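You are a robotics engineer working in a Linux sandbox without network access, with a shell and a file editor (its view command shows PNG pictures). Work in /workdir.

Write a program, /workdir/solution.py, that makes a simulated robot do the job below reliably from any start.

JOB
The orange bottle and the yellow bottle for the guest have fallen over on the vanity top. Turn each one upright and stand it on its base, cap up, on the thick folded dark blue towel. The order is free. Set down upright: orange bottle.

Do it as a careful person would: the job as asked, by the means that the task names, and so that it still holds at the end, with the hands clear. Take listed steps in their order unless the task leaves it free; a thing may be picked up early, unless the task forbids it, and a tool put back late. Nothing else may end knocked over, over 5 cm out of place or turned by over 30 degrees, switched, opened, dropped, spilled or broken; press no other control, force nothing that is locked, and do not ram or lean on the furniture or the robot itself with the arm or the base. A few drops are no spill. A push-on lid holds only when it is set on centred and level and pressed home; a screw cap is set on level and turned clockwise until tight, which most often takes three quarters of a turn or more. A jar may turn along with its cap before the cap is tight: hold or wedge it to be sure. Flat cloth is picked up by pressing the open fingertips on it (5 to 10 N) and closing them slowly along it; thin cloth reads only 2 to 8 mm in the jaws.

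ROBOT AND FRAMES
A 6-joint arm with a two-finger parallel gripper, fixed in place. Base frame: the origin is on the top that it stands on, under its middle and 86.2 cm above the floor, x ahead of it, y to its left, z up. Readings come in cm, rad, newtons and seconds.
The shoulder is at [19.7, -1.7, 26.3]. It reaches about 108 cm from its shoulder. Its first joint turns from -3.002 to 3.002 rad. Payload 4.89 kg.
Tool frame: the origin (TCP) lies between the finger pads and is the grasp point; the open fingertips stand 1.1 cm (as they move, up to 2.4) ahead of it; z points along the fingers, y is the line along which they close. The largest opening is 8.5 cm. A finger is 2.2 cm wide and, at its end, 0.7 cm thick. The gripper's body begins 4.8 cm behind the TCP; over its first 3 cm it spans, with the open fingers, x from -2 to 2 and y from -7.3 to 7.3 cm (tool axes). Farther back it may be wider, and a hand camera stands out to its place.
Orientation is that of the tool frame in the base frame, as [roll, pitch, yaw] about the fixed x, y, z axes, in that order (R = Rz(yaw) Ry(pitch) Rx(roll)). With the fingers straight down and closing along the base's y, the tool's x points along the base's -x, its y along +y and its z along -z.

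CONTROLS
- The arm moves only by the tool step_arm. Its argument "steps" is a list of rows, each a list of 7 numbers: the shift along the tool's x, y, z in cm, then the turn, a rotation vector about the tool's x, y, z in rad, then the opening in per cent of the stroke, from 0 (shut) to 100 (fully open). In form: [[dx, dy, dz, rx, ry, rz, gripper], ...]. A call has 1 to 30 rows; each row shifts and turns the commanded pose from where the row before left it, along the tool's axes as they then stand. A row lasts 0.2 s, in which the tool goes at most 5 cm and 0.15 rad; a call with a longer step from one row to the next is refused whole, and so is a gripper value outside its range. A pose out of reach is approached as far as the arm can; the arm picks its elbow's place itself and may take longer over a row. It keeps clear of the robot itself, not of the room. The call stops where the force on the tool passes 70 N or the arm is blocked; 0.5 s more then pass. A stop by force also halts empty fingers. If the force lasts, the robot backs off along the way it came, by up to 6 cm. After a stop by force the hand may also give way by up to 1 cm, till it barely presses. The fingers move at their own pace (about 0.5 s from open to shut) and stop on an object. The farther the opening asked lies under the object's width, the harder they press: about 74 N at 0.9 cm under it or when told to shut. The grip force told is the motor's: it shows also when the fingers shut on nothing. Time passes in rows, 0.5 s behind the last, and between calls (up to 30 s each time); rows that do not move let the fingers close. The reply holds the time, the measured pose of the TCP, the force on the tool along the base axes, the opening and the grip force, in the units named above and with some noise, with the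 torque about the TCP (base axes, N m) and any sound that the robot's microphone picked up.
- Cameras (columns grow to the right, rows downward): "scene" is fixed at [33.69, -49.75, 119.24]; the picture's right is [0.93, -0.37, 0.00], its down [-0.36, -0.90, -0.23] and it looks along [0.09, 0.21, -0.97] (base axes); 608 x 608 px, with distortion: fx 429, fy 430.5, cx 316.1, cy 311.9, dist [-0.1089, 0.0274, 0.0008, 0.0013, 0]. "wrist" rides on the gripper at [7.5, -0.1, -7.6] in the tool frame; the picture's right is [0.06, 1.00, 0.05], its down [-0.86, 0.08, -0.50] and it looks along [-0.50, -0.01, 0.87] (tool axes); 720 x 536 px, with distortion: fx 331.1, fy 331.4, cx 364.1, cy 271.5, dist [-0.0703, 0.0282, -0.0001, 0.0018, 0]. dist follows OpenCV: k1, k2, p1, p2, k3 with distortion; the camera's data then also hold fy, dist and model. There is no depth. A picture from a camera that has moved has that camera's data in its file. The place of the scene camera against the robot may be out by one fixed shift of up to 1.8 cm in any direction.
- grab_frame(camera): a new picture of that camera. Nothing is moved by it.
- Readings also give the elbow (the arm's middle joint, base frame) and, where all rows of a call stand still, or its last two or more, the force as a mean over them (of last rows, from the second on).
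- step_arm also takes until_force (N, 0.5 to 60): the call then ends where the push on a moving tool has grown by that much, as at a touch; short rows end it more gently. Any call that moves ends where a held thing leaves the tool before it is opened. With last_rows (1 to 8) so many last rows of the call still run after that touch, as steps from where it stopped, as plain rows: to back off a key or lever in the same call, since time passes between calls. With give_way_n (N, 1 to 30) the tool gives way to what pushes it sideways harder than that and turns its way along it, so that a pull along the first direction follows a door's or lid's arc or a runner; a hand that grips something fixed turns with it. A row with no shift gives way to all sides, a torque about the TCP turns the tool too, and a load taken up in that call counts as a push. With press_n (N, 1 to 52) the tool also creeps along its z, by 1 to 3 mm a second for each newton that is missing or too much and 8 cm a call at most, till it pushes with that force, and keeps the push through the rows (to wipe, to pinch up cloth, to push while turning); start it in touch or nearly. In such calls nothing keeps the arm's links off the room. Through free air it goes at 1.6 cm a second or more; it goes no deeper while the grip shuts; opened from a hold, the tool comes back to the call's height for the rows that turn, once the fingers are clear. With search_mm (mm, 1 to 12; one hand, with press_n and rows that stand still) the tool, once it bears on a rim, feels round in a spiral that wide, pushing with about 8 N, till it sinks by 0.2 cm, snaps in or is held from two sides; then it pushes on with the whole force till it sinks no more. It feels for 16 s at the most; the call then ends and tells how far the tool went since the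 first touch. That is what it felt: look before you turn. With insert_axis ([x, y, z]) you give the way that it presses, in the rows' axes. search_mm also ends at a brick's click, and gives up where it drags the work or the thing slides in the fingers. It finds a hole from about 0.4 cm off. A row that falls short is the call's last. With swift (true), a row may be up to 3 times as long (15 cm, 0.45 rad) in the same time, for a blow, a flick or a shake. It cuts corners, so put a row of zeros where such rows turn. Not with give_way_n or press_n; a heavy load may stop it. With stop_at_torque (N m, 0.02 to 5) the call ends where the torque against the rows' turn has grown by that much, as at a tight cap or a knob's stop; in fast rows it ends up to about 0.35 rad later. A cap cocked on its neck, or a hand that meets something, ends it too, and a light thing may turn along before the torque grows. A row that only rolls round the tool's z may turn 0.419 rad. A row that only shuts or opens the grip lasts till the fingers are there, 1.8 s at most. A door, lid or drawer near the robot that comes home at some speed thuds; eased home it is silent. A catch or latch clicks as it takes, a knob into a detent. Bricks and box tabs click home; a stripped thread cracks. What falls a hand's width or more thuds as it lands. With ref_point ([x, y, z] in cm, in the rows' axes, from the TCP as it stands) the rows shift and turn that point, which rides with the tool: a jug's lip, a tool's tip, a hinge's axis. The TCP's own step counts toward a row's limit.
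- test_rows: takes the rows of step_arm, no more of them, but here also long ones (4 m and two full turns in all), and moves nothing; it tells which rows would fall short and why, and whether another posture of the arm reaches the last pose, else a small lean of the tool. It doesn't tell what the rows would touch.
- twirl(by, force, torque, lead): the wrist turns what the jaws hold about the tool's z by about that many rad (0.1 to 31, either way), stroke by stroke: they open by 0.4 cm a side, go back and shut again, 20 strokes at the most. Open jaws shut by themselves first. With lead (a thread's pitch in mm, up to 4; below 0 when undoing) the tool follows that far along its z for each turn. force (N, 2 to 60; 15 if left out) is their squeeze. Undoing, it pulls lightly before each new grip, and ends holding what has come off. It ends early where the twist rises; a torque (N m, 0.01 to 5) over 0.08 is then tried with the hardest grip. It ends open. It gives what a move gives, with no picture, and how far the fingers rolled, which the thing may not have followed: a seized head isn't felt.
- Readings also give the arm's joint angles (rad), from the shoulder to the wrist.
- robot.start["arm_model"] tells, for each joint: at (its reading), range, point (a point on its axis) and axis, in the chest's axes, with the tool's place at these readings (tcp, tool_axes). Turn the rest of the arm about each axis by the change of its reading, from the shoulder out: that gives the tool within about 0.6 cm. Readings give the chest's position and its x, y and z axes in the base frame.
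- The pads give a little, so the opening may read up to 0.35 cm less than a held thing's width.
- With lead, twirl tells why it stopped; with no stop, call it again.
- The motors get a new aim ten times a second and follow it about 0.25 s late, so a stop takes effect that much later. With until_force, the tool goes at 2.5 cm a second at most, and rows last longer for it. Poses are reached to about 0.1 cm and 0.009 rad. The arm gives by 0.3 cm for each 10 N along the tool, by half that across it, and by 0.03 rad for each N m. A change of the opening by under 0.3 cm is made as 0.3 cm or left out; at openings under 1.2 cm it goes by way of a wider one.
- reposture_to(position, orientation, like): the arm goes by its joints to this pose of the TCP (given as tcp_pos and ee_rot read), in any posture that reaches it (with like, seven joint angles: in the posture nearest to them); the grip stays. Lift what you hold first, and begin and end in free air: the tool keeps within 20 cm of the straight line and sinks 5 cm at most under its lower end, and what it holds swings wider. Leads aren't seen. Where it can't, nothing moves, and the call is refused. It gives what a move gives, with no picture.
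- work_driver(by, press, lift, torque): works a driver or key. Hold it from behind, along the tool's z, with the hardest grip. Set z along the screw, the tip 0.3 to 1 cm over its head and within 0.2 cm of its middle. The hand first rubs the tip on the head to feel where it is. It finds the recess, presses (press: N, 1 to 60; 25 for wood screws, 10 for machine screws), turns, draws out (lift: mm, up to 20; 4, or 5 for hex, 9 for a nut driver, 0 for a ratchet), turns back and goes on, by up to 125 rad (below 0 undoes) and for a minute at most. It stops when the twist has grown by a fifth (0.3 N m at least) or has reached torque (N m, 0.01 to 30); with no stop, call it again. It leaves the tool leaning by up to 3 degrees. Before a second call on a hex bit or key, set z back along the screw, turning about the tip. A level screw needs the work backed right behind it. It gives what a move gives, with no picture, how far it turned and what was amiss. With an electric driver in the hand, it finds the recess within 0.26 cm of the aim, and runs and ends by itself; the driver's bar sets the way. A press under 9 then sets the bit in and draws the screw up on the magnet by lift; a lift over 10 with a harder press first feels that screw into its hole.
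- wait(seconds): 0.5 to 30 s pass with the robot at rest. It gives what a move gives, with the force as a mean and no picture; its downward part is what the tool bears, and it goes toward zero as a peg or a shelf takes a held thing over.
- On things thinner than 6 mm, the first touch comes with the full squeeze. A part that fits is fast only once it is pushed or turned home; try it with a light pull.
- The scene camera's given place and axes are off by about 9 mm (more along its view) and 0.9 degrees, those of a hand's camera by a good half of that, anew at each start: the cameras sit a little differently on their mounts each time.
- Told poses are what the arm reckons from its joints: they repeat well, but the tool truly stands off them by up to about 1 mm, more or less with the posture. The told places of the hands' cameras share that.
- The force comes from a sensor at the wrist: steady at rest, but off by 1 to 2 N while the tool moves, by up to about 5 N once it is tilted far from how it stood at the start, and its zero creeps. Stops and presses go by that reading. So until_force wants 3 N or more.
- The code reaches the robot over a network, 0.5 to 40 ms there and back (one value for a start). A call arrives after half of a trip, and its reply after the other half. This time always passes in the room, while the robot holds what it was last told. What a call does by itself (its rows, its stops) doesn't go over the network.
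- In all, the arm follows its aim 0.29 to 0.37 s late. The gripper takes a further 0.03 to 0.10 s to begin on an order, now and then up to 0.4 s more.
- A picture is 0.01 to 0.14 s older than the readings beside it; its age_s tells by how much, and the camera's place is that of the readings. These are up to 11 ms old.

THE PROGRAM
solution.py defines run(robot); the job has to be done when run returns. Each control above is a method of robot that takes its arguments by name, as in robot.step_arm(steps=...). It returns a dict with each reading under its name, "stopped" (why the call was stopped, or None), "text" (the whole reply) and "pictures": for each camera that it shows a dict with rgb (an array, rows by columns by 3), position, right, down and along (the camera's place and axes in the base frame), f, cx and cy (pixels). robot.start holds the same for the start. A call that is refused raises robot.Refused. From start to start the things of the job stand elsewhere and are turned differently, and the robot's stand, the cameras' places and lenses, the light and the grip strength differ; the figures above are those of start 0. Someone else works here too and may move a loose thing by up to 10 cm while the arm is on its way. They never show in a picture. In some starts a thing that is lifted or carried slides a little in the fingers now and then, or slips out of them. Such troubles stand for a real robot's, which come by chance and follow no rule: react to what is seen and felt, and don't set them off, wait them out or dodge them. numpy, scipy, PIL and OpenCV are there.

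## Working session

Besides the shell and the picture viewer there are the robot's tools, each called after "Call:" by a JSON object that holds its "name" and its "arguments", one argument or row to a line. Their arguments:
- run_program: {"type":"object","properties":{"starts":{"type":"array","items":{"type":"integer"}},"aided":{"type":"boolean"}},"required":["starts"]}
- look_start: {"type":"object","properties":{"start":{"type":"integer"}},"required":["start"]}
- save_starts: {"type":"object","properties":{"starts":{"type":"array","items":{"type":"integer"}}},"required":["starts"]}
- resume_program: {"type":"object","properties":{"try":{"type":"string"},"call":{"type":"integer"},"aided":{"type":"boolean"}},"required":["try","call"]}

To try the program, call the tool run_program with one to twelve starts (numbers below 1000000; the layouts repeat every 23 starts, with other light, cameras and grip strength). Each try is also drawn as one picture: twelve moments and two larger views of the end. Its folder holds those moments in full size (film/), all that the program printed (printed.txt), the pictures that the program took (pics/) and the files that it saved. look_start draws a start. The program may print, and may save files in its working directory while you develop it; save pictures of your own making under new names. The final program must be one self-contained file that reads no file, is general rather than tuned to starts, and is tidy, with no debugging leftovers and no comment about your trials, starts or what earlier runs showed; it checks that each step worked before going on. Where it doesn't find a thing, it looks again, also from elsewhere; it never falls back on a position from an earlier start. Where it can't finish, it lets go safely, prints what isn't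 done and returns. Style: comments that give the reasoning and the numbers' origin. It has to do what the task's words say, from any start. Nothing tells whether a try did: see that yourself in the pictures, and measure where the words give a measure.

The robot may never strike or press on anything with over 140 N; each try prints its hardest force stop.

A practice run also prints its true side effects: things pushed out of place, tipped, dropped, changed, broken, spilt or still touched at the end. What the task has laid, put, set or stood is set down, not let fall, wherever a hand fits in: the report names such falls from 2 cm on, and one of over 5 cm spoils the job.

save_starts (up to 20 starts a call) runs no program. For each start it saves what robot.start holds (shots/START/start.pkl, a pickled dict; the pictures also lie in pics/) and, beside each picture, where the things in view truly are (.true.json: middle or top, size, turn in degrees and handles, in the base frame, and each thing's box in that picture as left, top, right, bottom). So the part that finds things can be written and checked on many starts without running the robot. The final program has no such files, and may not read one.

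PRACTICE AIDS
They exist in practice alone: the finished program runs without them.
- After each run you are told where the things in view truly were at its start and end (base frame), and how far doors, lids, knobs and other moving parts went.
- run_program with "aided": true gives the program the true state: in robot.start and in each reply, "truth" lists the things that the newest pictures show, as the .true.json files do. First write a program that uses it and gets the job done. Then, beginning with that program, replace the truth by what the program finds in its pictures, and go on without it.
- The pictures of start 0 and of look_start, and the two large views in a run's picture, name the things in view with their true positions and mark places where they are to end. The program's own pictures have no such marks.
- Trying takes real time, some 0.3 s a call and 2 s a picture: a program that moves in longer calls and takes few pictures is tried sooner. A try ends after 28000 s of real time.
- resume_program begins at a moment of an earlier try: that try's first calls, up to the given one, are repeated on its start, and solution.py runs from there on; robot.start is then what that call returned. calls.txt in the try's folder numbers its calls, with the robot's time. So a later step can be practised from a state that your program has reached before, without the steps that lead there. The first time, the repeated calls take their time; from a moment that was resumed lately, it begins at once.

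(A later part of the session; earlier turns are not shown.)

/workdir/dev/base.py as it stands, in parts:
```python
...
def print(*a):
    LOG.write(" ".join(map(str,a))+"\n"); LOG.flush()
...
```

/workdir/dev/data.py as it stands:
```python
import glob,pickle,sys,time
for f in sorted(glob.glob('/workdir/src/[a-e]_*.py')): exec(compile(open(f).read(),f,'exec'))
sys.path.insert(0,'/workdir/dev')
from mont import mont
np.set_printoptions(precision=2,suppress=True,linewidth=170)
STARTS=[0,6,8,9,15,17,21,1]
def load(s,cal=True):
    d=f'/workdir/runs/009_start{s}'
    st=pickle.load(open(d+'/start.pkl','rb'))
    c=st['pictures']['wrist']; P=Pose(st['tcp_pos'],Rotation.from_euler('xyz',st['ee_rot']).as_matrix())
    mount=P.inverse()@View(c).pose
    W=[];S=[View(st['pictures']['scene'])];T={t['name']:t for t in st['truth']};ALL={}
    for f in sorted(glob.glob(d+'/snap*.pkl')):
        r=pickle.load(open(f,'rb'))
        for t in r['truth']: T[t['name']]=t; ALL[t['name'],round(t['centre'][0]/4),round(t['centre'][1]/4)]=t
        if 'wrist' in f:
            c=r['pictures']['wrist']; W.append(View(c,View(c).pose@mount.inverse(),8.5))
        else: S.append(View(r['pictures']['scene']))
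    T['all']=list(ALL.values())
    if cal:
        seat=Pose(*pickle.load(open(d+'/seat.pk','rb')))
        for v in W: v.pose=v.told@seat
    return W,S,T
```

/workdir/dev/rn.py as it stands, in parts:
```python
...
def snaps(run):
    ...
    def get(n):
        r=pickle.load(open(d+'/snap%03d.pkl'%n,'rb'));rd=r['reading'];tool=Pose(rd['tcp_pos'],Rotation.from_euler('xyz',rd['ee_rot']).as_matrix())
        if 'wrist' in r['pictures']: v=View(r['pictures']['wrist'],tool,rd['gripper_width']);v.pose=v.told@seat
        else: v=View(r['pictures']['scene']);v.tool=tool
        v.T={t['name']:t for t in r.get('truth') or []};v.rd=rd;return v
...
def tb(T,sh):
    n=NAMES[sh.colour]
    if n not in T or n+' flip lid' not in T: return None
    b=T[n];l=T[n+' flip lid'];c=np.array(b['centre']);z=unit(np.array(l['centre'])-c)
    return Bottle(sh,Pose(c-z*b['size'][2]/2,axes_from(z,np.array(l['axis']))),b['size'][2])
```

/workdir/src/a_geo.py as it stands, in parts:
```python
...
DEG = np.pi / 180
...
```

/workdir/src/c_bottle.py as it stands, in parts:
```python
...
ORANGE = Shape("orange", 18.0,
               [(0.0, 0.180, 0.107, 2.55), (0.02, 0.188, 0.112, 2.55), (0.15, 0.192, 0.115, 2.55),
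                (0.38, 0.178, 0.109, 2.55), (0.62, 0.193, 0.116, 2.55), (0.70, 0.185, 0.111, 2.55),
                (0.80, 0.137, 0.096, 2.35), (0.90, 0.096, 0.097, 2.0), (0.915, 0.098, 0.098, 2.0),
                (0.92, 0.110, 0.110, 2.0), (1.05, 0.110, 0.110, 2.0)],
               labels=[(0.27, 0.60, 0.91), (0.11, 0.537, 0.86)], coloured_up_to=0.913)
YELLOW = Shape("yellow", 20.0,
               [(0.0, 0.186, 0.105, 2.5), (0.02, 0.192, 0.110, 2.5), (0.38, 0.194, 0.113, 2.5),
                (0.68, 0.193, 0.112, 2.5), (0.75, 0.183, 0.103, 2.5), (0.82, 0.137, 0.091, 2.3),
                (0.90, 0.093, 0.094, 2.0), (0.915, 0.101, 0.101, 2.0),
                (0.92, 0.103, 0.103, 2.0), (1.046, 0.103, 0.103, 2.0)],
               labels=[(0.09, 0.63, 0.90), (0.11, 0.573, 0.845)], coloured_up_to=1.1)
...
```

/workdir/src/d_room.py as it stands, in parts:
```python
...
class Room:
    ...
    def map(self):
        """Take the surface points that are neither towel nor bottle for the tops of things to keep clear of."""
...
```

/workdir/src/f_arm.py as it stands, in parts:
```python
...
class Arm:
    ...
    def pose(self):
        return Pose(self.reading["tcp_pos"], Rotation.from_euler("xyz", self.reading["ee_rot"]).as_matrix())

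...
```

```bash
cd /workdir && cat src/e_plan.py src/f_arm.py dev/hook.py build.sh
```

```text
# ---------------------------------------------------------------- planning

STAND_OFF = 8.0  # the hand comes and goes along its z by this much, which frees the fingers from a bottle
LIFT = 4.0  # a bottle goes straight up by this much before it is carried off
HOVER = 5.5  # and arrives this far over its place, which allows for a slide of 2 to 3 cm in the fingers
SINK = 2.6  # how far a bottle sinks into the towel by its weight, as measured by touch
LEAN = 3.5 * DEG  # the first bottle is stood with this much lean, so that it can only settle against the second
PLAY = 0.15  # the gap at which the second is let down beside the first


@dataclass
class Grip:
    cost: float
    take: Pose  # the tool's pose for gripping
    hold: Pose  # the tool's pose in the bottle's frame once the jaws have squared it
    width: float


def roomy(width):
    """The opening at which the fingers pass a bottle of this width freely."""
    return min(OPEN, width + 3.0)


def strain(q):
    """A cost for joints near the end of their range, which would leave no room for corrections."""
    spare = np.minimum(q - JOINT_LOW, JOINT_HIGH - q)
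    return (np.maximum(1 - spare / 0.3, 0) ** 2).sum(1)


def pose_costs(room, stages, bottle=None):
    """For alternatives that each pass through these stages (poses, opening, hold): their cost, infinite if out of reach."""
    joints = [joints_for(poses, 0.04) for poses, _, _ in stages]
    sound = np.all([np.abs(q - joints[0]).max(1) < 1.0 for q in joints], axis=0)
    costs = np.full(len(sound), np.inf)
    if sound.any():
        costs[sound] = np.max([room.crowding(q[sound], width, bottle, hold) + strain(q[sound])
                               for q, (_, width, hold) in zip(joints, stages)], axis=0)
    return costs


def watch_pose(room, eye, target, twist=0.0):
    """A tool pose from which the hand camera sees the target, as near to this eye and twist as it can be."""
    out = unit(level(eye - HUB))
    easy = level(HUB) + 50 * out + 55 * UP
    poses, costs = [], []
    for pull, more in itertools.product(np.linspace(0, 1, 15), (0, 0.4, -0.4, 0.8, -0.8)):
        place = eye + pull * (easy - eye)
        R = turn(turn_between(-UP, unit(target - place))) @ axes_from(-UP, turn(UP * (twist + more)) @ np.cross(UP, out))
        poses.append(Pose(place, R @ turn([-8 * DEG, 0, 0])))  # aimed low, as the fingers hide the picture's foot
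        costs.append(2 * pull + 0.5 * abs(more))
    tools = Pose.join(poses) @ room.camera.inverse()
    return tools[np.argmin(costs + pose_costs(room, [(tools, OPEN, None)]))]


def holds_for(bottle, face, tilt, height, short, camera):
    """The tool's poses in a bottle's frame, for arrays of these choices.

    The hand comes from one of the four sides (0 and 2: it then grips the flat
    faces), tilted toward the cap, at a height on the bottle, stopping a little
    short of its axis, with the camera toward the cap (1) or the foot (-1).
    """
    toward, cos, sin = heading(face * 90 * DEG), np.cos(tilt)[:, None], np.sin(tilt)[:, None]
    z, x = -cos * toward - sin * UP, camera[:, None] * (cos * UP - sin * toward)
    return Pose(np.outer(height * bottle.length, UP) + short[:, None] * toward, np.stack([x, np.cross(z, x), z], -1))


def grips_for(room, bottle, faces=(0, 1, 2, 3)):
    """The best few ways to grip a bottle by its body, as it lies or stands."""
    lying = bottle.lean > 45 * DEG
    frame = bottle.pose
    if lying:  # a slight roll is left to the jaws, so that both fingertips stay off the table
        up = frame.R.T @ UP
        roll = (np.arctan2(up[1], up[0]) + 45 * DEG) % (90 * DEG) - 45 * DEG
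        frame = frame @ Pose(np.zeros(3), turn(UP * np.clip(roll, -12 * DEG, 12 * DEG)))
    face, tilt, height, short, camera = grid_of(faces, np.arange(0, 56, 5) * DEG, (0.42, 0.48, 0.54, 0.6),
                                                (0.0, 0.4, 0.8, 1.2, 1.6), (1, -1)).reshape(-1, 5).T
    holds = holds_for(bottle, face, tilt, height, short, camera)
    broad = face % 2 == 1
    widths = 2 * bottle.length * np.where(broad, *bottle.shape.section(height).T[:2])
    palm = ball_gaps(placed(holds, hand_balls(room.camera, OPEN)[FINGER_BALLS:]), bottle.balls())
    costs = tightness(palm, 1.0) + 0.2 * short ** 2 + 2 * np.maximum(widths - 7.0, 0)
    # A lying bottle is taken near its centre of mass, a standing one above it and by its flat faces.
    costs += 6 * (height - 0.42) ** 2 + 3 * broad * (height - 0.4) if lying else 20 * (height - 0.54) ** 2 + broad
    usable = np.nonzero((palm > 0.2) & (widths < OPEN - 0.4))[0]

    # Where the wrist cannot meet the bottle squarely, the hand comes askew and the jaws turn the bottle.
    k, skew = (a.ravel() for a in np.meshgrid(usable, np.array([0, 6, -6, 12, -12, 24, -24, 36, -36]) * DEG))
    square = frame @ holds[k]
    takes = Pose(square.p, turn(np.outer(skew, UP)) @ square.R)
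    costs = costs[k] + (np.abs(skew) / (14 * DEG if lying else 22 * DEG)) ** 1.5
    tips = (takes.p + finger_tip(widths[k])[:, None] * takes.R[:, :, 2])[:, 2]
    tips -= 1.1 * np.abs(takes.R[:, 2, 0]) + (widths[k] / 2 + 0.7) * np.abs(takes.R[:, 2, 1])
    costs += tightness(tips - room.table, 0.7)
    sound = (costs < 6) & (takes.R[:, 2, 2] < (-0.5 if lying else 0.1))
    k, takes, costs = k[sound], takes[sound], costs[sound]
    if not len(k):
        return []
    costs += pose_costs(room, [(poses, OPEN, None) for poses in
                               (takes, takes.backed(STAND_OFF), takes.shifted(LIFT * UP))], bottle)
    grips = {}
    for i in np.argsort(costs)[:np.isfinite(costs).sum()]:
        kind = face[k[i]], round(tilt[k[i]] / DEG) // 10, camera[k[i]]
        if kind not in grips and len(grips) < 10:
            grips[kind] = Grip(costs[i], takes[i], holds[k[i]], widths[k[i]])
    return list(grips.values())


def arrival(tools):
    """Where the hand ends its way with a bottle that it is to set down at these tool poses: higher, and a little short."""
    return tools.shifted((SINK + HOVER) * UP - 4 * unit(level(tools.R[..., 2])))


def stand_costs(room, bottle, grip, stands):
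    """What it costs to bring the gripped bottle to each of these standing poses, and to leave it there."""
    tools = stands @ grip.hold
    return pose_costs(room, [(tools.shifted(-UP), roomy(grip.width), None), (arrival(tools), grip.width, grip.hold),
                             (tools.backed(STAND_OFF), roomy(grip.width), None)], bottle)


def ranked(room, bottle, options):
    """From (grip, standing poses, further costs), the (cost, grip, standing pose) within reach, the best first."""
    plans = []
    for grip, stands, costs in options:
        costs = costs + grip.cost + stand_costs(room, bottle, grip, stands)
        plans += [(costs[k], grip, stands[k]) for k in np.argsort(costs)[:12] if np.isfinite(costs[k])]
    return sorted(plans, key=lambda plan: plan[0])


def plans_for_top(room, bottle, grips):
    """Ways to stand a bottle on the bare top nearby, turned so that it can then be taken by its flat faces."""
    spots, free = room.bare[:, :3], room.bare[:, 3]
    spot_costs = tightness(free - 3.5, 3.0) + 0.01 * np.linalg.norm(level(spots - bottle.on_axis(0.42)), axis=1)
    spot_costs += 0.03 * np.maximum(np.abs(np.linalg.norm(level(spots - HUB), axis=1) - 55) - 15, 0)  # easy reach
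    chosen = []
    for k in np.argsort(spot_costs):
        if len(chosen) < 8 and np.all(np.linalg.norm(spots[chosen] - spots[k], axis=1) > 5):
            chosen.append(k)
    yaws = turn(np.outer(np.arange(0, 360, 12) * DEG, UP))
    stands = Pose.join([Pose(spots[chosen, None], yaws)])
    next_holds = holds_for(bottle, *grid_of((0, 2), [30 * DEG], [0.54], [0.8], (1, -1)).reshape(-1, 5).T)
    next_costs = np.min([pose_costs(room, [(stands @ hold, OPEN, None), ((stands @ hold).backed(STAND_OFF), OPEN, None)],
                                    bottle) for hold in next_holds], axis=0)
    return ranked(room, bottle, [(grip, stands, np.repeat(spot_costs[chosen], len(yaws)) + next_costs) for grip in grips])


def facing(grip, ways):
    """The axes of an upright bottle for which the gripping hand is on the side of each of these headings."""
    return turn(np.outer(ways - np.arctan2(*-grip.hold.R[1::-1, 2]), UP))


def plans_for_second(room, bottle, grips, first, side):
    """Ways to stand a bottle with its narrow edge at that side of the first one, the hand on its far side."""
    askew = np.arange(-24, 25, 8) * DEG
    options = []
    for grip in grips:
        stands = Pose.join([beside(first, side, bottle, R) for R in facing(grip, np.arctan2(side[1], side[0]) + askew)])
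        options.append((grip, stands, (askew / (30 * DEG)) ** 2))
    return ranked(room, bottle, options)


def plans_for_first(room, bottle, second):
    """Ways to stand the first bottle on the towel, leaning toward a place to which the second can be brought."""
    grips, second_grips = grips_for(room, bottle, (0, 2)), grips_for(room, second, (0, 2))
    if not second_grips:
        return []
    u, v, way = grid_of(np.arange(-4, 5, 2), (-2, 0, 2), np.arange(0, 360, 12) * DEG).reshape(-1, 3).T
    middles = room.towel.pose.apply(np.column_stack([u, v, -SINK + 0 * u]))
    apart = (0.12 * bottle.length + 0.2 * second.length + 1) * heading(way)  # half a thickness, half a width, the lean
    feet, second_feet = middles - apart / 2, middles + apart / 2
    costs = 3 * tightness(room.towel.inside(feet) - 3, 5.0) + 3 * tightness(room.towel.inside(second_feet) - 3, 5.0)
    then = copy.copy(room)
    then.bottles = {}
    costs += np.min([grip.cost + stand_costs(then, second, grip, Pose(second_feet, facing(grip, way)))
                     for grip in second_grips], axis=0)
    leaning = turn(LEAN * np.cross(UP, heading(way)))
    return ranked(room, bottle, [(grip, Pose(feet, leaning @ facing(grip, way + hand)), costs)
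                                 for grip in grips for hand in (90 * DEG, -90 * DEG)])


def beside(first, side, bottle, axes, rise=0.0):
    """The pose with these axes in which a bottle just clears that side of the first one, its foot higher by rise."""
    own, theirs = bottle.at(Pose(np.zeros(3), axes)).points(), first.points() - first.pose.p
    own_heights, their_heights = own[:, :, 2].mean(1) + rise, theirs[:, :, 2].mean(1)
    lid = 0.4 * (their_heights > 0.9 * first.length)  # the lid's hinge and thumb tab stand out
    distance = ((theirs @ side).max(1) + lid
                + np.interp(their_heights, own_heights, (own @ -side).max(1), left=-9, right=-9)).max()
    # Its edge is to meet the middle of the first one's shoulder.
    ring = own[len(own) // 2]
    aside = level(first.on_axis(0.65) - first.pose.p - ring[np.argmin(ring @ side)])
    return Pose(first.pose.p + rise * UP + aside + (distance + PLAY - aside @ side) * side, axes)


def line(start, goal, ease=np.linspace(0, 1, 21)[:, None]):
    return Pose(start.p + ease * (goal.p - start.p), start.R @ turn(ease * turn_vector(start.R.T @ goal.R)))


def route(room, start, goal, width, bottle=None, hold=None):
    """The best of several arched paths between two tool poses and how much tighter it gets than at its ends.

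    The tool goes straight and turns either way round, or goes as the joints take it.
    """
    t = np.linspace(0, 1, 81)[:, None]
    ease = 3 * t ** 2 - 2 * t ** 3
    ends = joints_for(Pose.join([start, goal]))
    if np.isnan(ends).any():
        return None, np.inf
    pointer = UP if hold is None else hold.R.T @ UP  # what is tipped no more than needed: the bottle, or the tool
    swing = turn_between(start.R @ pointer, goal.R @ pointer)
    twist = turn_vector(start.R.T @ turn(-swing) @ goal.R) @ pointer
    ways = [Pose(start.p + ease * (goal.p - start.p), turn(ease * swing) @ start.R @ turn(ease * angle * pointer))
            for angle in (twist, twist - np.copysign(2 * np.pi, twist))]
    ways.append(poses_at(ends[0] + ease * (ends[1] - ends[0])))
    best = np.inf, None, np.inf
    for way, arch, aside in itertools.product(ways, (0, 7, 14, 22, 32, 44), (0, 16, -16)):
        path = way.shifted(3 * t * (1 - t) * arch * UP + 3 * ease * (1 - ease) * aside * room.vanity.R[:, 1])
        q = joints_for(path)
        steps = np.abs(np.diff(q, axis=0)).max(1)
        cost = 0.006 * (arch + abs(aside)) + 0.05 * steps.sum()
        if not (steps.max() < 0.25 and cost < best[0]):
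            continue
        crowding = room.crowding(q, width, bottle, hold)
        cost += crowding.max() + 2 * crowding.mean() + 0.3 * strain(q).max()
        if hold is not None:  # should the bottle slip, it is to land on the top, not on the floor
            cost += 0.05 * np.maximum(10 - room.local(path.p)[:, 1], 0).mean()
        if cost < best[0]:
            best = cost, path, crowding.max() - crowding[[0, -1]].max()
    return best[1:]


# --------------------------------------------------------------------- arm

class Trouble(Exception):
    """A step did not work out; the job goes on from a new look."""


def rows_along(poses, opening):
    """The rows of step_arm that lead from each of these poses to the next."""
    steps = poses[:-1].inverse() @ poses[1:]
    return np.column_stack([steps.p, turn_vector(steps.R), np.full(len(steps), opening)]).tolist()


def paced(path, pace):
    """Poses along a path, at most pace cm (and a like turn of tool and joints) apart, closer at both ends."""
    steps = path[:-1].inverse() @ path[1:]
    turns = turn_vector(steps.R)
    joints = np.nan_to_num(np.abs(np.diff(joints_for(path), axis=0)).max(1))
    sizes = np.max([np.linalg.norm(steps.p, axis=1), 34 * np.linalg.norm(turns, axis=1), 25 * joints], axis=0)
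    gone = np.concatenate([[0], np.cumsum(sizes + 1e-9)]) / pace
    rows = np.ones(int(np.ceil(gone[-1])))
    if pace > 1:
        rows = np.concatenate([[0.3, 0.65], rows[1:], [0.65, 0.3]])
    at = np.interp(np.concatenate([[0], np.cumsum(rows)]) / rows.sum() * gone[-1], gone, np.arange(len(gone)))
    k = np.minimum(at.astype(int), len(steps) - 1)
    part = (at - k)[:, None]
    return path[k] @ Pose(part * steps.p[k], turn(part * turns[k]))


class Arm:
    """The robot's controls, in poses and centimetres."""

    def __init__(self, robot):
        self.robot = robot
        self.reading = robot.start
        self.opening = 100.0  # per cent, as last asked
        self.seat = Pose(np.zeros(3), np.eye(3))
        self.told_camera = self.pose.inverse() @ self.look().told

    @property
    def pose(self):
        return Pose(self.reading["tcp_pos"], Rotation.from_euler("xyz", self.reading["ee_rot"]).as_matrix())

    @property
    def width(self):
        return self.reading["gripper_width"]

    def look(self):
        view = View(self.robot.grab_frame(camera="wrist")["pictures"]["wrist"], self.pose, self.width)
        view.pose = view.told @ self.seat
        return view

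    def overview(self):
        return View(self.robot.grab_frame(camera="scene")["pictures"]["scene"])

    def rest(self, seconds=0.5):
        """Stand still; gives the mean upward force on the tool."""
        self.reading = self.robot.wait(seconds=seconds)
        return self.reading["mean force"][2]

    def grip(self, width):
        self.opening = float(np.clip(100 * width / OPEN, 0, 100))
        self.reading = self.robot.step_arm(steps=[[0, 0, 0, 0, 0, 0, self.opening]] * 3)

    def can_follow(self, poses):
        """Whether the robot itself expects to reach these poses, one after the other."""
        poses = poses[np.unique(np.linspace(0, len(poses) - 1, 28).round().astype(int))]
        try:
            reply = self.robot.test_rows(steps=rows_along(Pose.join([self.pose, poses]), self.opening))
        except self.robot.Refused:
            return False
        return "row" not in str(reply.get("would fall short"))

    def follow(self, path, pace, **guard):
        """Go along a path at pace cm a row; gives why the robot stopped, if it did."""
        rows = rows_along(paced(path, pace), self.opening)
        for k in range(0, len(rows), 30):
            self.reading = self.robot.step_arm(steps=rows[k:k + 30], **guard)
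            if self.reading["stopped"]:
                return self.reading["stopped"]
        return None

    def go(self, path, pace, **guard):
        """As follow, where the hand has to arrive."""
        stopped = self.follow(path, pace, **guard)
        distance, angle = self.pose.off(path[-1])
        if stopped or distance > 1.0 or angle > 4 * DEG:
            raise Trouble(f"the hand ended {distance:.1f} cm short of its goal ({stopped or 'not stopped'})")


# ======================= DEV HOOK =======================
import pickle, time, traceback, functools
_LOG=open('log.txt','w'); _T={}; _N=[0]; _S={'t':0,'calls':0}
np.set_printoptions(precision=2,suppress=True,linewidth=200)
def log(*a):
    _LOG.write('%6.1f '%_S['t']+' '.join('%.2f'%x if isinstance(x,(float,np.floating)) else str(x) for x in a)+'\n');_LOG.flush()
def _true(shape):
    name='shower gel bottle' if shape.colour=='orange' else 'junior shampoo bottle'
    if name not in _T or name+' flip lid' not in _T: return None
    b=_T[name];l=_T[name+' flip lid'];c=np.array(b['centre']);z=unit(np.array(l['centre'])-c)
    if b['_n']!=l['_n']: return None
    return Bottle(shape,Pose(c-z*b['size'][2]/2,axes_from(z,np.array(l['axis']))),b['size'][2])
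def _f(v,d=1): return '('+','.join('%.*f'%(d,x) for x in v)+')'
def _bd(b):
    if b is None: return 'None'
    s='%s%s lean %.1f L %.1f'%(b.shape.colour[0],_f(b.middle,0),b.lean/DEG,b.length);t=_true(b.shape);R=b.pose.R
    if t: s+=' | err%s ax%s yaw%.0f true%s L %.1f'%(_f((b.middle-t.middle)@R),_f(((b.axis-t.axis)@R)[:2]/DEG),np.degrees(np.arctan((t.pose.R[:,0]@R[:,1])/(t.pose.R[:,0]@R[:,0]))),_f((t.axis@axes_from(UP,R[:,0]+1e-6))[:2]/DEG) if t.lean<.5 else '%.0f'%(t.lean/DEG),t.length)
    else:
        t=_T.get('shower gel bottle' if b.shape.colour=='orange' else 'junior shampoo bottle')
        if t: s+=' | err%s truetilt %s'%(_f((b.middle-t['centre'])@R),t.get('tilt'))
    return s
def _hd(hold,b): return 'tilt%.1f h%.3f s%.2f cam%+.0f'%(np.degrees(np.arcsin(-hold.R[2,2])),hold.p[2]/b.length,-hold.p[:2]@unit(hold.R[:2,2]),np.sign(hold.R[2,0]))
class _Robot:
    def __init__(s,r): s.r=r;s.start=r.start;s.Refused=r.Refused;s.last=r.start
    def __getattr__(s,name):
        def f(**kw):
            r=getattr(s.r,name)(**kw);_S['calls']+=1
            if 't' in r: _S['t']=r['t']
            if 'tcp_pos' in r: s.last=r
            for t in r.get('truth') or []: _T[t['name']]=dict(t,_n=_S['calls'])
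            if name=='grab_frame':
                pickle.dump(dict(r,reading={k:v for k,v in s.last.items() if k not in('pictures','truth')}),open('snap%03d.pkl'%_N[0],'wb'));log('    snap',_N[0],kw['camera']);_N[0]+=1
            elif name=='test_rows': log('    test',r.get('would fall short'),'|',r['text'][:60])
            else: log('    #%d'%_S['calls'],name,len(kw.get('steps',[])),{k:v for k,v in kw.items() if k!='steps'} or '',r['tcp_pos'],'F',r.get('mean force',r['ft_force']),'w',r['gripper_width'],r['finger_force'],'q',np.array(r['joint angles'])[[0,1,3,4,5,6]],' '.join('%s%s'%(t['name'][0],t.get('tilt')) for t in r.get('truth') or [] if t['name'] in('shower gel bottle','junior shampoo bottle')),r['stopped'] or '',*[(k,r[k]) for k in r if 'sound' in k or 'hear' in k])
            return r
        return f
def _wrap(cls,name,after):
    f=getattr(cls,name)
    def g(self,*a,**k):
        t0=time.process_time()
        try: r=f(self,*a,**k)
        except Exception as e:
            log('!!',name,repr(e));raise
        log(name,*['(%.0fs)'%(time.process_time()-t0)]*(time.process_time()-t0>1.5),*after(self,r,*a));return r
    setattr(cls,name,g)
def _state(j):
    r=j.room;tw=r.towel
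    pickle.dump(dict(seat=(j.arm.seat.p,j.arm.seat.R),vanity=(r.vanity.p,r.vanity.R),side=r.side,camera=(r.camera.p,r.camera.R),table=r.table,towel=tw and (tw.pose.p,tw.pose.R,tw.half,tw.blue),bottles=[(b.pose.p,b.pose.R,b.length) if b else None for b in map(r.bottles.get,SHAPES)],bare=r.bare,points=r.points),open('room%03d.pkl'%_N[0],'wb'))
    return ['table',r.table,'towel',tw and _f(tw.pose.p)+_f(2*tw.half),_T.get('folded hand towel',{}).get('centre'),*['\n         '+_bd(r.bottles.get(s)) for s in SHAPES]]
_wrap(Job,'survey',lambda j,r,*a:_state(j));_wrap(Job,'look_round',lambda j,r,*a:_state(j))
_wrap(Job,'choose',lambda j,r,b,*a:['cost',r[0].cost,_hd(r[0].hold,b),'w',r[0].width,'uv',j.room.towel.pose.inverse().apply(r[1].p)[:2],'yaw',np.degrees(np.arctan2(*(j.room.towel.pose.R.T@r[1].R[:,0])[1::-1]))])
_wrap(Job,'confirm',lambda j,r,*a:[_bd(r)])
_wrap(Job,'follow_trace',lambda j,r,*a:[_hd(r.pose.inverse()@j.arm.pose,r),_bd(r)])
_wrap(Job,'close_on',lambda j,r,*a:[len(j.load.trace.shape.borders),_hd(j.load.hold,j.load.bottle),_bd(j.load.bottle)])
for _n in('stand_on_top','stand_first','stand_second'): _wrap(Job,_n,lambda j,r,*a:['DONE'])
_run=run
def run(robot):
    try: _run(_Robot(robot))
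    except Exception: log(traceback.format_exc());print(traceback.format_exc()[-300:])
#!/bin/bash
cd /workdir; if [ "$1" = final ]; then cat src/*.py > solution.py; else cat src/*.py dev/hook.py $2 > solution.py; fi; python -m py_compile solution.py
```

```bash
cd /workdir; ls runs | tr '\n' ' '; ls dev; cat dev/sub.py dev/rn.py; sed -n 1,40p dev/t21.py
```

```text
003_start3 004_start14 005_start14 006_start14 006_start5 007_start14 008_start14 009_start0 009_start1 009_start15 009_start17 009_start21 009_start6 009_start8 009_start9 010_start15 010_start6 010_start8 010_start9 011_start8 012_start8 013_start8 014_start9 015_start9 016_start9 017_start9 018_start9 019_start9 020_start9 021_start14 022_start8 023_start8 024_start8 025_start8 026_start14 027_start14 028_start1 028_start14 028_start17 028_start6 028_start9 029_start1 029_start14 029_start6 029_start8 030_start14 030_start3 030_start8 030_start9 aid.py
base.py
data.py
e1.py
e2.py
e3.py
e4.py
e5.py
ev.py
hook.py
mont.py
rn.py
sn.py
sub.py
t1.py
t10.py
t11.py
t2.py
t20.py
t21.py
t22.py
t23.py
t24.py
t3.py
t4.py
t5.py
t6.py
t7.py
t8.py
t9.py
x0.py
x1.py
x10.py
x11.py
x12.py
x2.py
x3.py
x4.py
x5.py
x6.py
x7.py
x8.py
x9.py
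xr.py
def sub(f,a,b):
    f='/workdir/'+f;s=open(f).read(); assert s.count(a)==1,(f,s.count(a),a); open(f,'w').write(s.replace(a,b,1))
def cut(f,a,z,b):
    "replace from the start of a up to (not including) z"
    f='/workdir/'+f;s=open(f).read(); i=s.index(a); j=s.index(z,i) if z else len(s); open(f,'w').write(s[:i]+b+s[j:])
exec(open('/workdir/dev/data.py').read())
NAMES={'orange':'shower gel bottle','yellow':'junior shampoo bottle'}
def snaps(run):
    d='/workdir/runs/'+run;rs=sorted(glob.glob(d+'/room*.pkl'))
    seat=Pose(*pickle.load(open(rs[0],'rb'))['seat']) if rs else Pose(np.zeros(3),np.eye(3))
    def get(n):
        r=pickle.load(open(d+'/snap%03d.pkl'%n,'rb'));rd=r['reading'];tool=Pose(rd['tcp_pos'],Rotation.from_euler('xyz',rd['ee_rot']).as_matrix())
        if 'wrist' in r['pictures']: v=View(r['pictures']['wrist'],tool,rd['gripper_width']);v.pose=v.told@seat
        else: v=View(r['pictures']['scene']);v.tool=tool
        v.T={t['name']:t for t in r.get('truth') or []};v.rd=rd;return v
    return get,len(glob.glob(d+'/snap*.pkl'))
def tb(T,sh):
    n=NAMES[sh.colour]
    if n not in T or n+' flip lid' not in T: return None
    b=T[n];l=T[n+' flip lid'];c=np.array(b['centre']);z=unit(np.array(l['centre'])-c)
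    return Bottle(sh,Pose(c-z*b['size'][2]/2,axes_from(z,np.array(l['axis']))),b['size'][2])
exec(open('dev/rn.py').read())
def getroom(run):
    d=pickle.load(open(sorted(glob.glob('runs/%s/room*.pkl'%run))[0],'rb'))
    r=Room.__new__(Room);r.vanity=Pose(*d['vanity']);r.side=d['side'];r.camera=Pose(*d['camera']);r.table=d['table'];t=d['towel'];r.towel=Towel(Pose(*t[:2]),*t[2:])
    r.bottles={sh:Bottle(sh,Pose(*b[:2]),b[2]) for sh,b in zip((ORANGE,YELLOW),d['bottles']) if b}
    if 'P' in d: r.take_in(d['P'])
    else: r.points=d['points']
    r.map()
    if 'bare' in d: r.bare=d['bare']
    else:
        get,_=snaps(run);r.bare=np.zeros((0,4));r.map_bare([get(n) for n in range(2,12)],r.at(grid_of(np.arange(-8,122,.5),np.arange(-6,55,.5),[r.table]))[:,:,0])
    return r
def gd(g,b): return 'c%.2f tilt%.0f h%.2f s%.1f cam%+.0f w%.1f'%(g.cost,np.degrees(np.arcsin(-g.hold.R[2,2])),g.hold.p[2]/b.length,np.linalg.norm(g.hold.p[:2]),np.sign(g.hold.R[2,0]),g.width)
if __name__=='__main__':
  for run in sys.argv[1:]:
    r=getroom(run);O,Y=r.bottles[ORANGE],r.bottles[YELLOW];t0=time.time();print(run,len(r.bare))
    def show(n,pl,b):
        global t0
        c,g,st=pl[0];print('  ',n,'%.2f'%c,gd(g,b),'uv',r.towel.pose.inverse().apply(st.p)[:2].round(1),'moved %.0f'%np.linalg.norm(level(st.p-b.middle)),joints_for(st@g.hold)[0].round(1),'t %.1f'%(time.time()-t0));t0=time.time();r.bottles[b.shape]=b.at(st);return b.at(st)
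    O=show('top',plans_for_top(r,O,grips_for(r,O)),O)
    O=show('1st',plans_for_first(r,O,Y),O)
    show('2nd',plans_for_second(r,Y,grips_for(r,Y,(0,2)),O,unit(level(O.axis))),Y)
```

```bash
cd /workdir && sed -n '/ 16[0-9]\.[0-9] /,/ 18[0-9]\.[0-9] /p' runs/030_start14/log.txt | cut -c1-200; ls runs/030_start14 | tr '\n' ' '; cat runs/030_start14/printed.txt | tail -20
```

```text
 160.9     #110 step_arm 7  [100.81, 37.79, 22.57] F [0.1, 4.1, -2.4] w 4.51 23.80 q [0.29 1.22 0.75 3.01 1.75 0.1 ] s5 j0 
 161.9     #111 wait 0 {'seconds': 0.5} [100.81, 37.79, 22.56] F [0.04, 4.04, -2.33] w 4.51 23.80 q [0.29 1.22 0.75 3.01 1.75 0.1 ] s5 j0 
 161.9     snap 31 wrist
 161.9 follow_trace tilt29.5 h0.543 s1.19 cam-1 y(102,38,22) lean 0.2 L 20.1 | err(-0.1,0.0,0.2) ax(0.1,0.2) yaw1 true(0.0,0.0) L 20.2
 168.7     #113 step_arm 30  [41.59, 14.81, 21.8] F [0.5, 1.4, -2.7] w 4.51 24.00 q [0.47 0.35 1.91 1.44 2.31 2.58] s5 j1 
 169.6     #114 step_arm 1  [41.27, 14.69, 21.11] F [-0.2, 1.1, -3.0] w 4.51 23.30 q [0.47 0.36 1.93 1.45 2.31 2.59] s5 j0 
 170.6     #115 wait 0 {'seconds': 0.5} [41.27, 14.68, 21.11] F [-0.27, 1.03, -2.8] w 4.51 23.30 q [0.47 0.36 1.93 1.45 2.31 2.59] s5 j0 
 170.6     snap 32 wrist
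 170.6 follow_trace tilt30.5 h0.530 s1.16 cam-1 y(41,14,21) lean 0.6 L 20.1 | err(-0.0,0.0,0.4) ax(-1.1,-0.3) yaw1 true(0.5,0.1) L 20.2
 172.5     #117 step_arm 6  [40.5, 11.46, 20.96] F [0.9, 1.0, -2.5] w 4.51 23.50 q [0.42 0.3  2.01 1.53 2.34 2.53] s5 j1 
 173.5     #118 wait 0 {'seconds': 0.5} [40.49, 11.45, 20.94] F [0.88, 0.79, -2.67] w 4.51 23.60 q [0.42 0.3  2.01 1.53 2.34 2.53] s16 j1 
 173.5     snap 33 wrist
 173.5 follow_trace tilt30.0 h0.497 s1.18 cam-1 y(40,10,21) lean 0.3 L 20.1 | err(-0.0,0.1,1.1) ax(-0.8,-0.1) yaw0 true(1.0,0.2) L 20.2
 175.1     #120 step_arm 4  [40.55, 11.54, 20.32] F [-0.4, 1.7, -1.9] w 4.51 23.50 q [0.42 0.32 2.02 1.54 2.35 2.54] s92 j0 
 176.1     #121 wait 0 {'seconds': 0.5} [40.53, 11.54, 20.29] F [-0.42, 1.57, -2.3] w 4.51 23.90 q [0.42 0.32 2.02 1.54 2.35 2.54] s101 j0 
 176.1     snap 34 wrist
 176.1 follow_trace tilt31.8 h0.420 s1.56 cam-1 y(40,10,22) lean 1.8 L 20.1 | err(0.3,0.1,2.6) ax(-1.8,-0.3) yaw1 true(0.0,0.0) L 20.2
 177.8     #123 step_arm 5  [40.57, 11.94, 18.75] F [0.8, 0.8, -2.8] w 4.51 23.50 q [0.42 0.34 2.03 1.59 2.32 2.52] s101 j2 
 178.8     #124 wait 0 {'seconds': 0.5} [40.55, 11.92, 18.78] F [0.72, 0.71, -2.76] w 4.51 23.40 q [0.42 0.34 2.03 1.59 2.32 2.52] s101 j2 
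 178.8     snap 35 wrist
 178.8 follow_trace tilt32.4 h0.340 s1.90 cam-1 y(40,10,22) lean 0.9 L 20.1 | err(0.7,0.1,4.3) ax(-2.4,-0.5) yaw1 true(1.6,0.4) L 20.2
 179.9     #126 wait 0 {'seconds': 0.5} [40.55, 11.92, 18.78] F [0.72, 0.73, -2.78] w 4.51 23.90 q [0.42 0.34 2.03 1.59 2.32 2.52] s101 j2 
 184.5     #127 step_arm 30 {'until_force': 20.0} [40.65, 12.19, 12.48] F [0.6, 1.3, 8.8] w 4.51 23.60 q [0.42 0.46 2.07 1.78 2.32 2.51] s100 j3 stopped in row 20: the force on the tool changed by as 
calls.txt film film.png log.txt pics printed.txt room012.pkl room043.pkl snap000.pkl snap001.pkl snap002.pkl snap003.pkl snap004.pkl snap005.pkl snap006.pkl snap007.pkl snap008.pkl snap009.pkl snap010.pkl snap011.pkl snap012.pkl snap013.pkl snap014.pkl snap015.pkl snap016.pkl snap017.pkl snap018.pkl snap019.pkl snap020.pkl snap021.pkl snap022.pkl snap023.pkl snap024.pkl snap025.pkl snap026.pkl snap027.pkl snap028.pkl snap029.pkl snap030.pkl snap031.pkl snap032.pkl snap033.pkl snap034.pkl snap035.pkl snap036.pkl snap037.pkl snap038.pkl snap039.pkl snap040.pkl snap041.pkl snap042.pkl solution.py 
```

```bash
cd /workdir && cat dev/data.py dev/mont.py dev/sn.py | head -70; cat > dev/t25.py <<'E'
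exec(open('dev/rn.py').read())
run=sys.argv[1];get,n=snaps(run)
ims=[]
for k in map(int,sys.argv[2:]):
    v=get(k);im=v.rgb.copy()
    for sh in (ORANGE,YELLOW):
        b=tb(v.T,sh)
        if b: print(k,sh.colour,b.pose.p.round(2),(b.axis/DEG)[:2].round(1))
    cv2.putText(im,str(k),(10,40),0,1.2,(255,0,0),2);ims.append(cv2.resize(im,None,fx=.62,fy=.62,interpolation=cv2.INTER_AREA))
while len(ims)%3: ims.append(0*ims[0])
Image.fromarray(np.vstack([np.hstack(ims[i:i+3]) for i in range(0,len(ims),3)])).save('tmp/m.png')
E
python dev/t25.py 030_start14 30 31 32 33 34 35
```

```text
import glob,pickle,sys,time
for f in sorted(glob.glob('/workdir/src/[a-e]_*.py')): exec(compile(open(f).read(),f,'exec'))
sys.path.insert(0,'/workdir/dev')
from mont import mont
np.set_printoptions(precision=2,suppress=True,linewidth=170)
STARTS=[0,6,8,9,15,17,21,1]
def load(s,cal=True):
    d=f'/workdir/runs/009_start{s}'
    st=pickle.load(open(d+'/start.pkl','rb'))
    c=st['pictures']['wrist']; P=Pose(st['tcp_pos'],Rotation.from_euler('xyz',st['ee_rot']).as_matrix())
    mount=P.inverse()@View(c).pose
    W=[];S=[View(st['pictures']['scene'])];T={t['name']:t for t in st['truth']};ALL={}
    for f in sorted(glob.glob(d+'/snap*.pkl')):
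        r=pickle.load(open(f,'rb'))
        for t in r['truth']: T[t['name']]=t; ALL[t['name'],round(t['centre'][0]/4),round(t['centre'][1]/4)]=t
        if 'wrist' in f:
            c=r['pictures']['wrist']; W.append(View(c,View(c).pose@mount.inverse(),8.5))
        else: S.append(View(r['pictures']['scene']))
    T['all']=list(ALL.values())
    if cal:
        seat=Pose(*pickle.load(open(d+'/seat.pk','rb')))
        for v in W: v.pose=v.told@seat
    return W,S,T
import sys,cv2,numpy as np
def mont(ims,out,cols=3,w=640):
    ims=[cv2.imread(i) if isinstance(i,str) else i for i in ims]
    ims=[cv2.resize(i,(w,int(i.shape[0]*w/i.shape[1])),interpolation=cv2.INTER_AREA) for i in ims]
    h=max(i.shape[0] for i in ims)
    ims=[np.pad(i,((0,h-i.shape[0]),(0,0),(0,0))) for i in ims]
    while len(ims)%cols: ims.append(ims[0]*0)
    cv2.imwrite(out,np.vstack([np.hstack(ims[k:k+cols]) for k in range(0,len(ims),cols)]))
if __name__=='__main__': mont(sys.argv[4:],sys.argv[1],int(sys.argv[2]),int(sys.argv[3]))
import sys,pickle,cv2
sys.path.insert(0,'/workdir/dev');from mont import mont
ims=[]
for a in sys.argv[3:]:
    d,ns=a.split(':')
    for n in ns.split(','):
        r=pickle.load(open(f'/workdir/runs/{d}/snap{int(n):03d}.pkl','rb'));im=list(r['pictures'].values())[0]['rgb'][:,:,::-1].copy()
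        cv2.putText(im,f'{d} {n}',(5,25),0,.8,(0,255,0),2);ims.append(im)
mont(ims,'/workdir/tmp/a.png',int(sys.argv[1]),int(sys.argv[2]))
30 yellow [102.   37.9   7.6] [0. 0.]
31 yellow [102.1  37.9  11.4] [0. 0.]
32 orange [38.99  2.45  1.84] [-1.2  5.3]
32 yellow [41.   13.59 10.  ] [ 0.  -0.5]
33 orange [39.01  2.4   2.07] [-10.8  12. ]
33 yellow [40.2  10.49  9.8 ] [ 0.  -1.1]
34 orange [36.41  7.2   5.09] [-39.1  40.3]
34 yellow [40.2 10.3  9.2] [0. 0.]
35 orange [36.43  7.18  4.9 ] [-39.2  40.4]
35 yellow [40.3  10.98  7.6 ] [ 0.  -1.6]Traceback (most recent call last):
  File "/workdir/dev/t25.py", line 11, in <module>
    Image.fromarray(np.vstack([np.hstack(ims[i:i+3]) for i in range(0,len(ims),3)])).save('tmp/m.png')
    ^^^^^
NameError: name 'Image' is not defined. Did you mean: 'ndimage'?
```

View /workdir/tmp/m.png

```text
The path /workdir/tmp/m.png does not exist. Please provide a valid path.
```

```bash
cd /workdir && python dev/sn.py 3 480 030_start14:28,29,32,33,34,35
```

```text
(no output)
```

View /workdir/tmp/a.png

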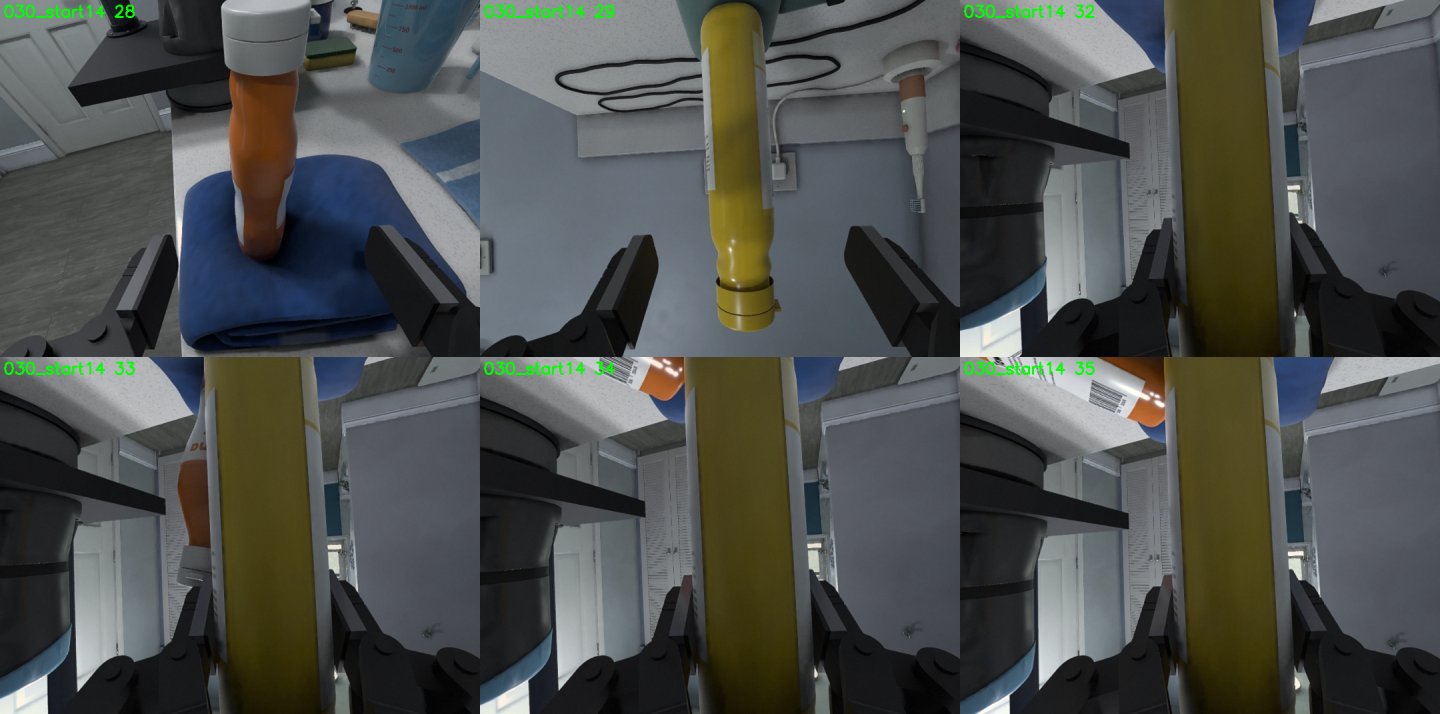

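```bash
cd /workdir && cat dev/x8.py dev/x12.py; cat runs/030_start14/calls.txt | sed -n '100,116p' | cut -c1-120
```

```text
def mkjob(robot,path):
    global R_,arm
    R_=_Robot(robot);j=Job.__new__(Job);j.arm=arm=Arm(R_);d=pickle.load(open(path,'rb'));r=j.room=Room.__new__(Room)
    r.vanity=Pose(*d['vanity']);r.side=d['side'];r.camera=Pose(*d['camera']);r.table=d['table'];t=d['towel'];r.towel=Towel(Pose(t[0],t[1]),t[2],t[3])
    r.bottles={s:Bottle(s,Pose(b[0],b[1]),b[2]) for s,b in zip(SHAPES,d['bottles'])};r.map(d['P']);arm.seat=Pose(*d['seat']);return j
NM={ORANGE:'shower gel bottle',YELLOW:'junior shampoo bottle'}
def tr(S):
    b=_true(S)
    for cam in('wrist','scene','scene','wrist'):
        if b is None or _T[NM[S]]['_n']!=_S['calls']: b=truth(S,cam)
    return b
def mkhold(b,face,tilt,h,cam,short=.4):
    tw=heading(np.array(face*90*DEG));c,s=np.cos(tilt*DEG),np.sin(tilt*DEG)
    return Pose(h*b.length*UP+short*tw,axes_from(-c*tw-s*UP,cam*(c*UP-s*tw)))
def jmove(goal,up=0,pace=3):
    q0=joints_for(arm.pose);q1=joints_for(goal);t=np.linspace(0,1,40)[:,None]
    arm.go(poses_at(q0+t*(q1-q0)).shifted(4*t*(1-t)*up*UP),pace);arm.rest()
def mv(g,pace=1,**k): return arm.follow(line(arm.pose,g),pace,**k)
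def unload(f0,W):
    for _ in range(6):
        f1=arm.rest()-f0
        if abs(f1-W)<.5: break
        mv(arm.pose.shifted(np.clip((f1-W)/13,-.4,.5)*UP),.15)
    return f1
def thold(S,hold):
    b=tr(S)
    if b is None: return hold
    h=b.pose.inverse()@arm.pose
    return h if h.off(hold)[1]<1.5 else Pose(np.zeros(3),turn(UP*np.pi))@h
def scan(robot,S,T,W,trials,tilt=40,h=.55,press=-3.8):
  try:
    xinit(robot);arm.opening=0
    b=tr(S);hold=b.pose.inverse()@arm.pose;cam=np.sign(hold.R[2,0]);tw=np.array([0,0,0.]);tw[0]=-np.sign(hold.R[0,2])
    c,s=np.cos(tilt*DEG),np.sin(tilt*DEG);nom=Pose(h*b.length*UP+.5*tw,axes_from(-c*tw-s*UP,cam*(c*UP-s*tw)))
    for u,v,yaw,sg,var in trials:
        Rz=T.R@turn(UP*yaw*DEG);w0=arm.width;n=sg*Rz[:,1]
        def to(z,pace=1,a=0,d=0):
            p=line(arm.pose,Pose(T.apply(np.array([u,v,z]))+(d-3)*n,turn(np.cross(UP,n)*a*DEG)@Rz)@hold)
            if np.isnan(joints_for(p)).any(): return False
            arm.follow(p,pace);return True
        def ln(): return (tr(S).axis@Rz)[:2]/DEG*[1,sg]
        if not to(.5,2): log('TRIAL',u,v,yaw,'skip');continue
        f0=arm.rest();hold=thold(S,hold)
        if var=='B': to(.5,2,0,6);to(press,.7,0,6);to(.5,1,0,6);to(.5,2)
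        a=5 if var=='C' else 0
        to(.5,1,a);to(press,.7,a);to(-2.4,.4,5);unload(f0,W)
        arm.grip(w0+.4);arm.rest(1);out=[ln()];arm.grip(w0+.9);out.append(ln());p0=arm.pose
        for k in range(1,13):
            if abs(out[-1][0])>7: break
            mv(p0.shifted(-.2*k*n),.2);out.append(ln())
            if out[-1][1]<min(out[-2][1]-2.5,5-k*1.05): break
        log('TRIAL',u,v,yaw,sg,var,'wide %.0f..%.0f'%(out[0][0],out[-1][0]),*['%.1f'%l[1] for l in out])
        b=tr(S)
        if b.lean>15*DEG: return
        up=Pose(b.on_axis(h)-h*b.length*axes_from(Rz[:,1],b.axis)[:,0],axes_from(axes_from(Rz[:,1],b.axis)[:,0],Rz[:,0]))
        arm.follow(line(arm.pose,up@nom),1);arm.grip(0)
        if not 3.8<arm.width<5.5: return
        arm.follow(line(arm.pose,arm.pose.shifted(3.5*UP)),1);hold=thold(S,nom)
  except Exception: log(traceback.format_exc())
100 145.3 s step_arm
101 145.3 s grab_frame
102 145.7 s test_rows
103 150.5 s step_arm
104 151.5 s wait
105 151.6 s grab_frame
106 156.2 s step_arm
107 157.2 s wait
108 158.8 s step_arm
109 158.8 s grab_frame
110 160.9 s step_arm
111 161.9 s wait
112 161.9 s grab_frame
113 168.7 s step_arm
114 169.6 s step_arm
115 170.6 s wait
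116 170.6 s grab_frame
```

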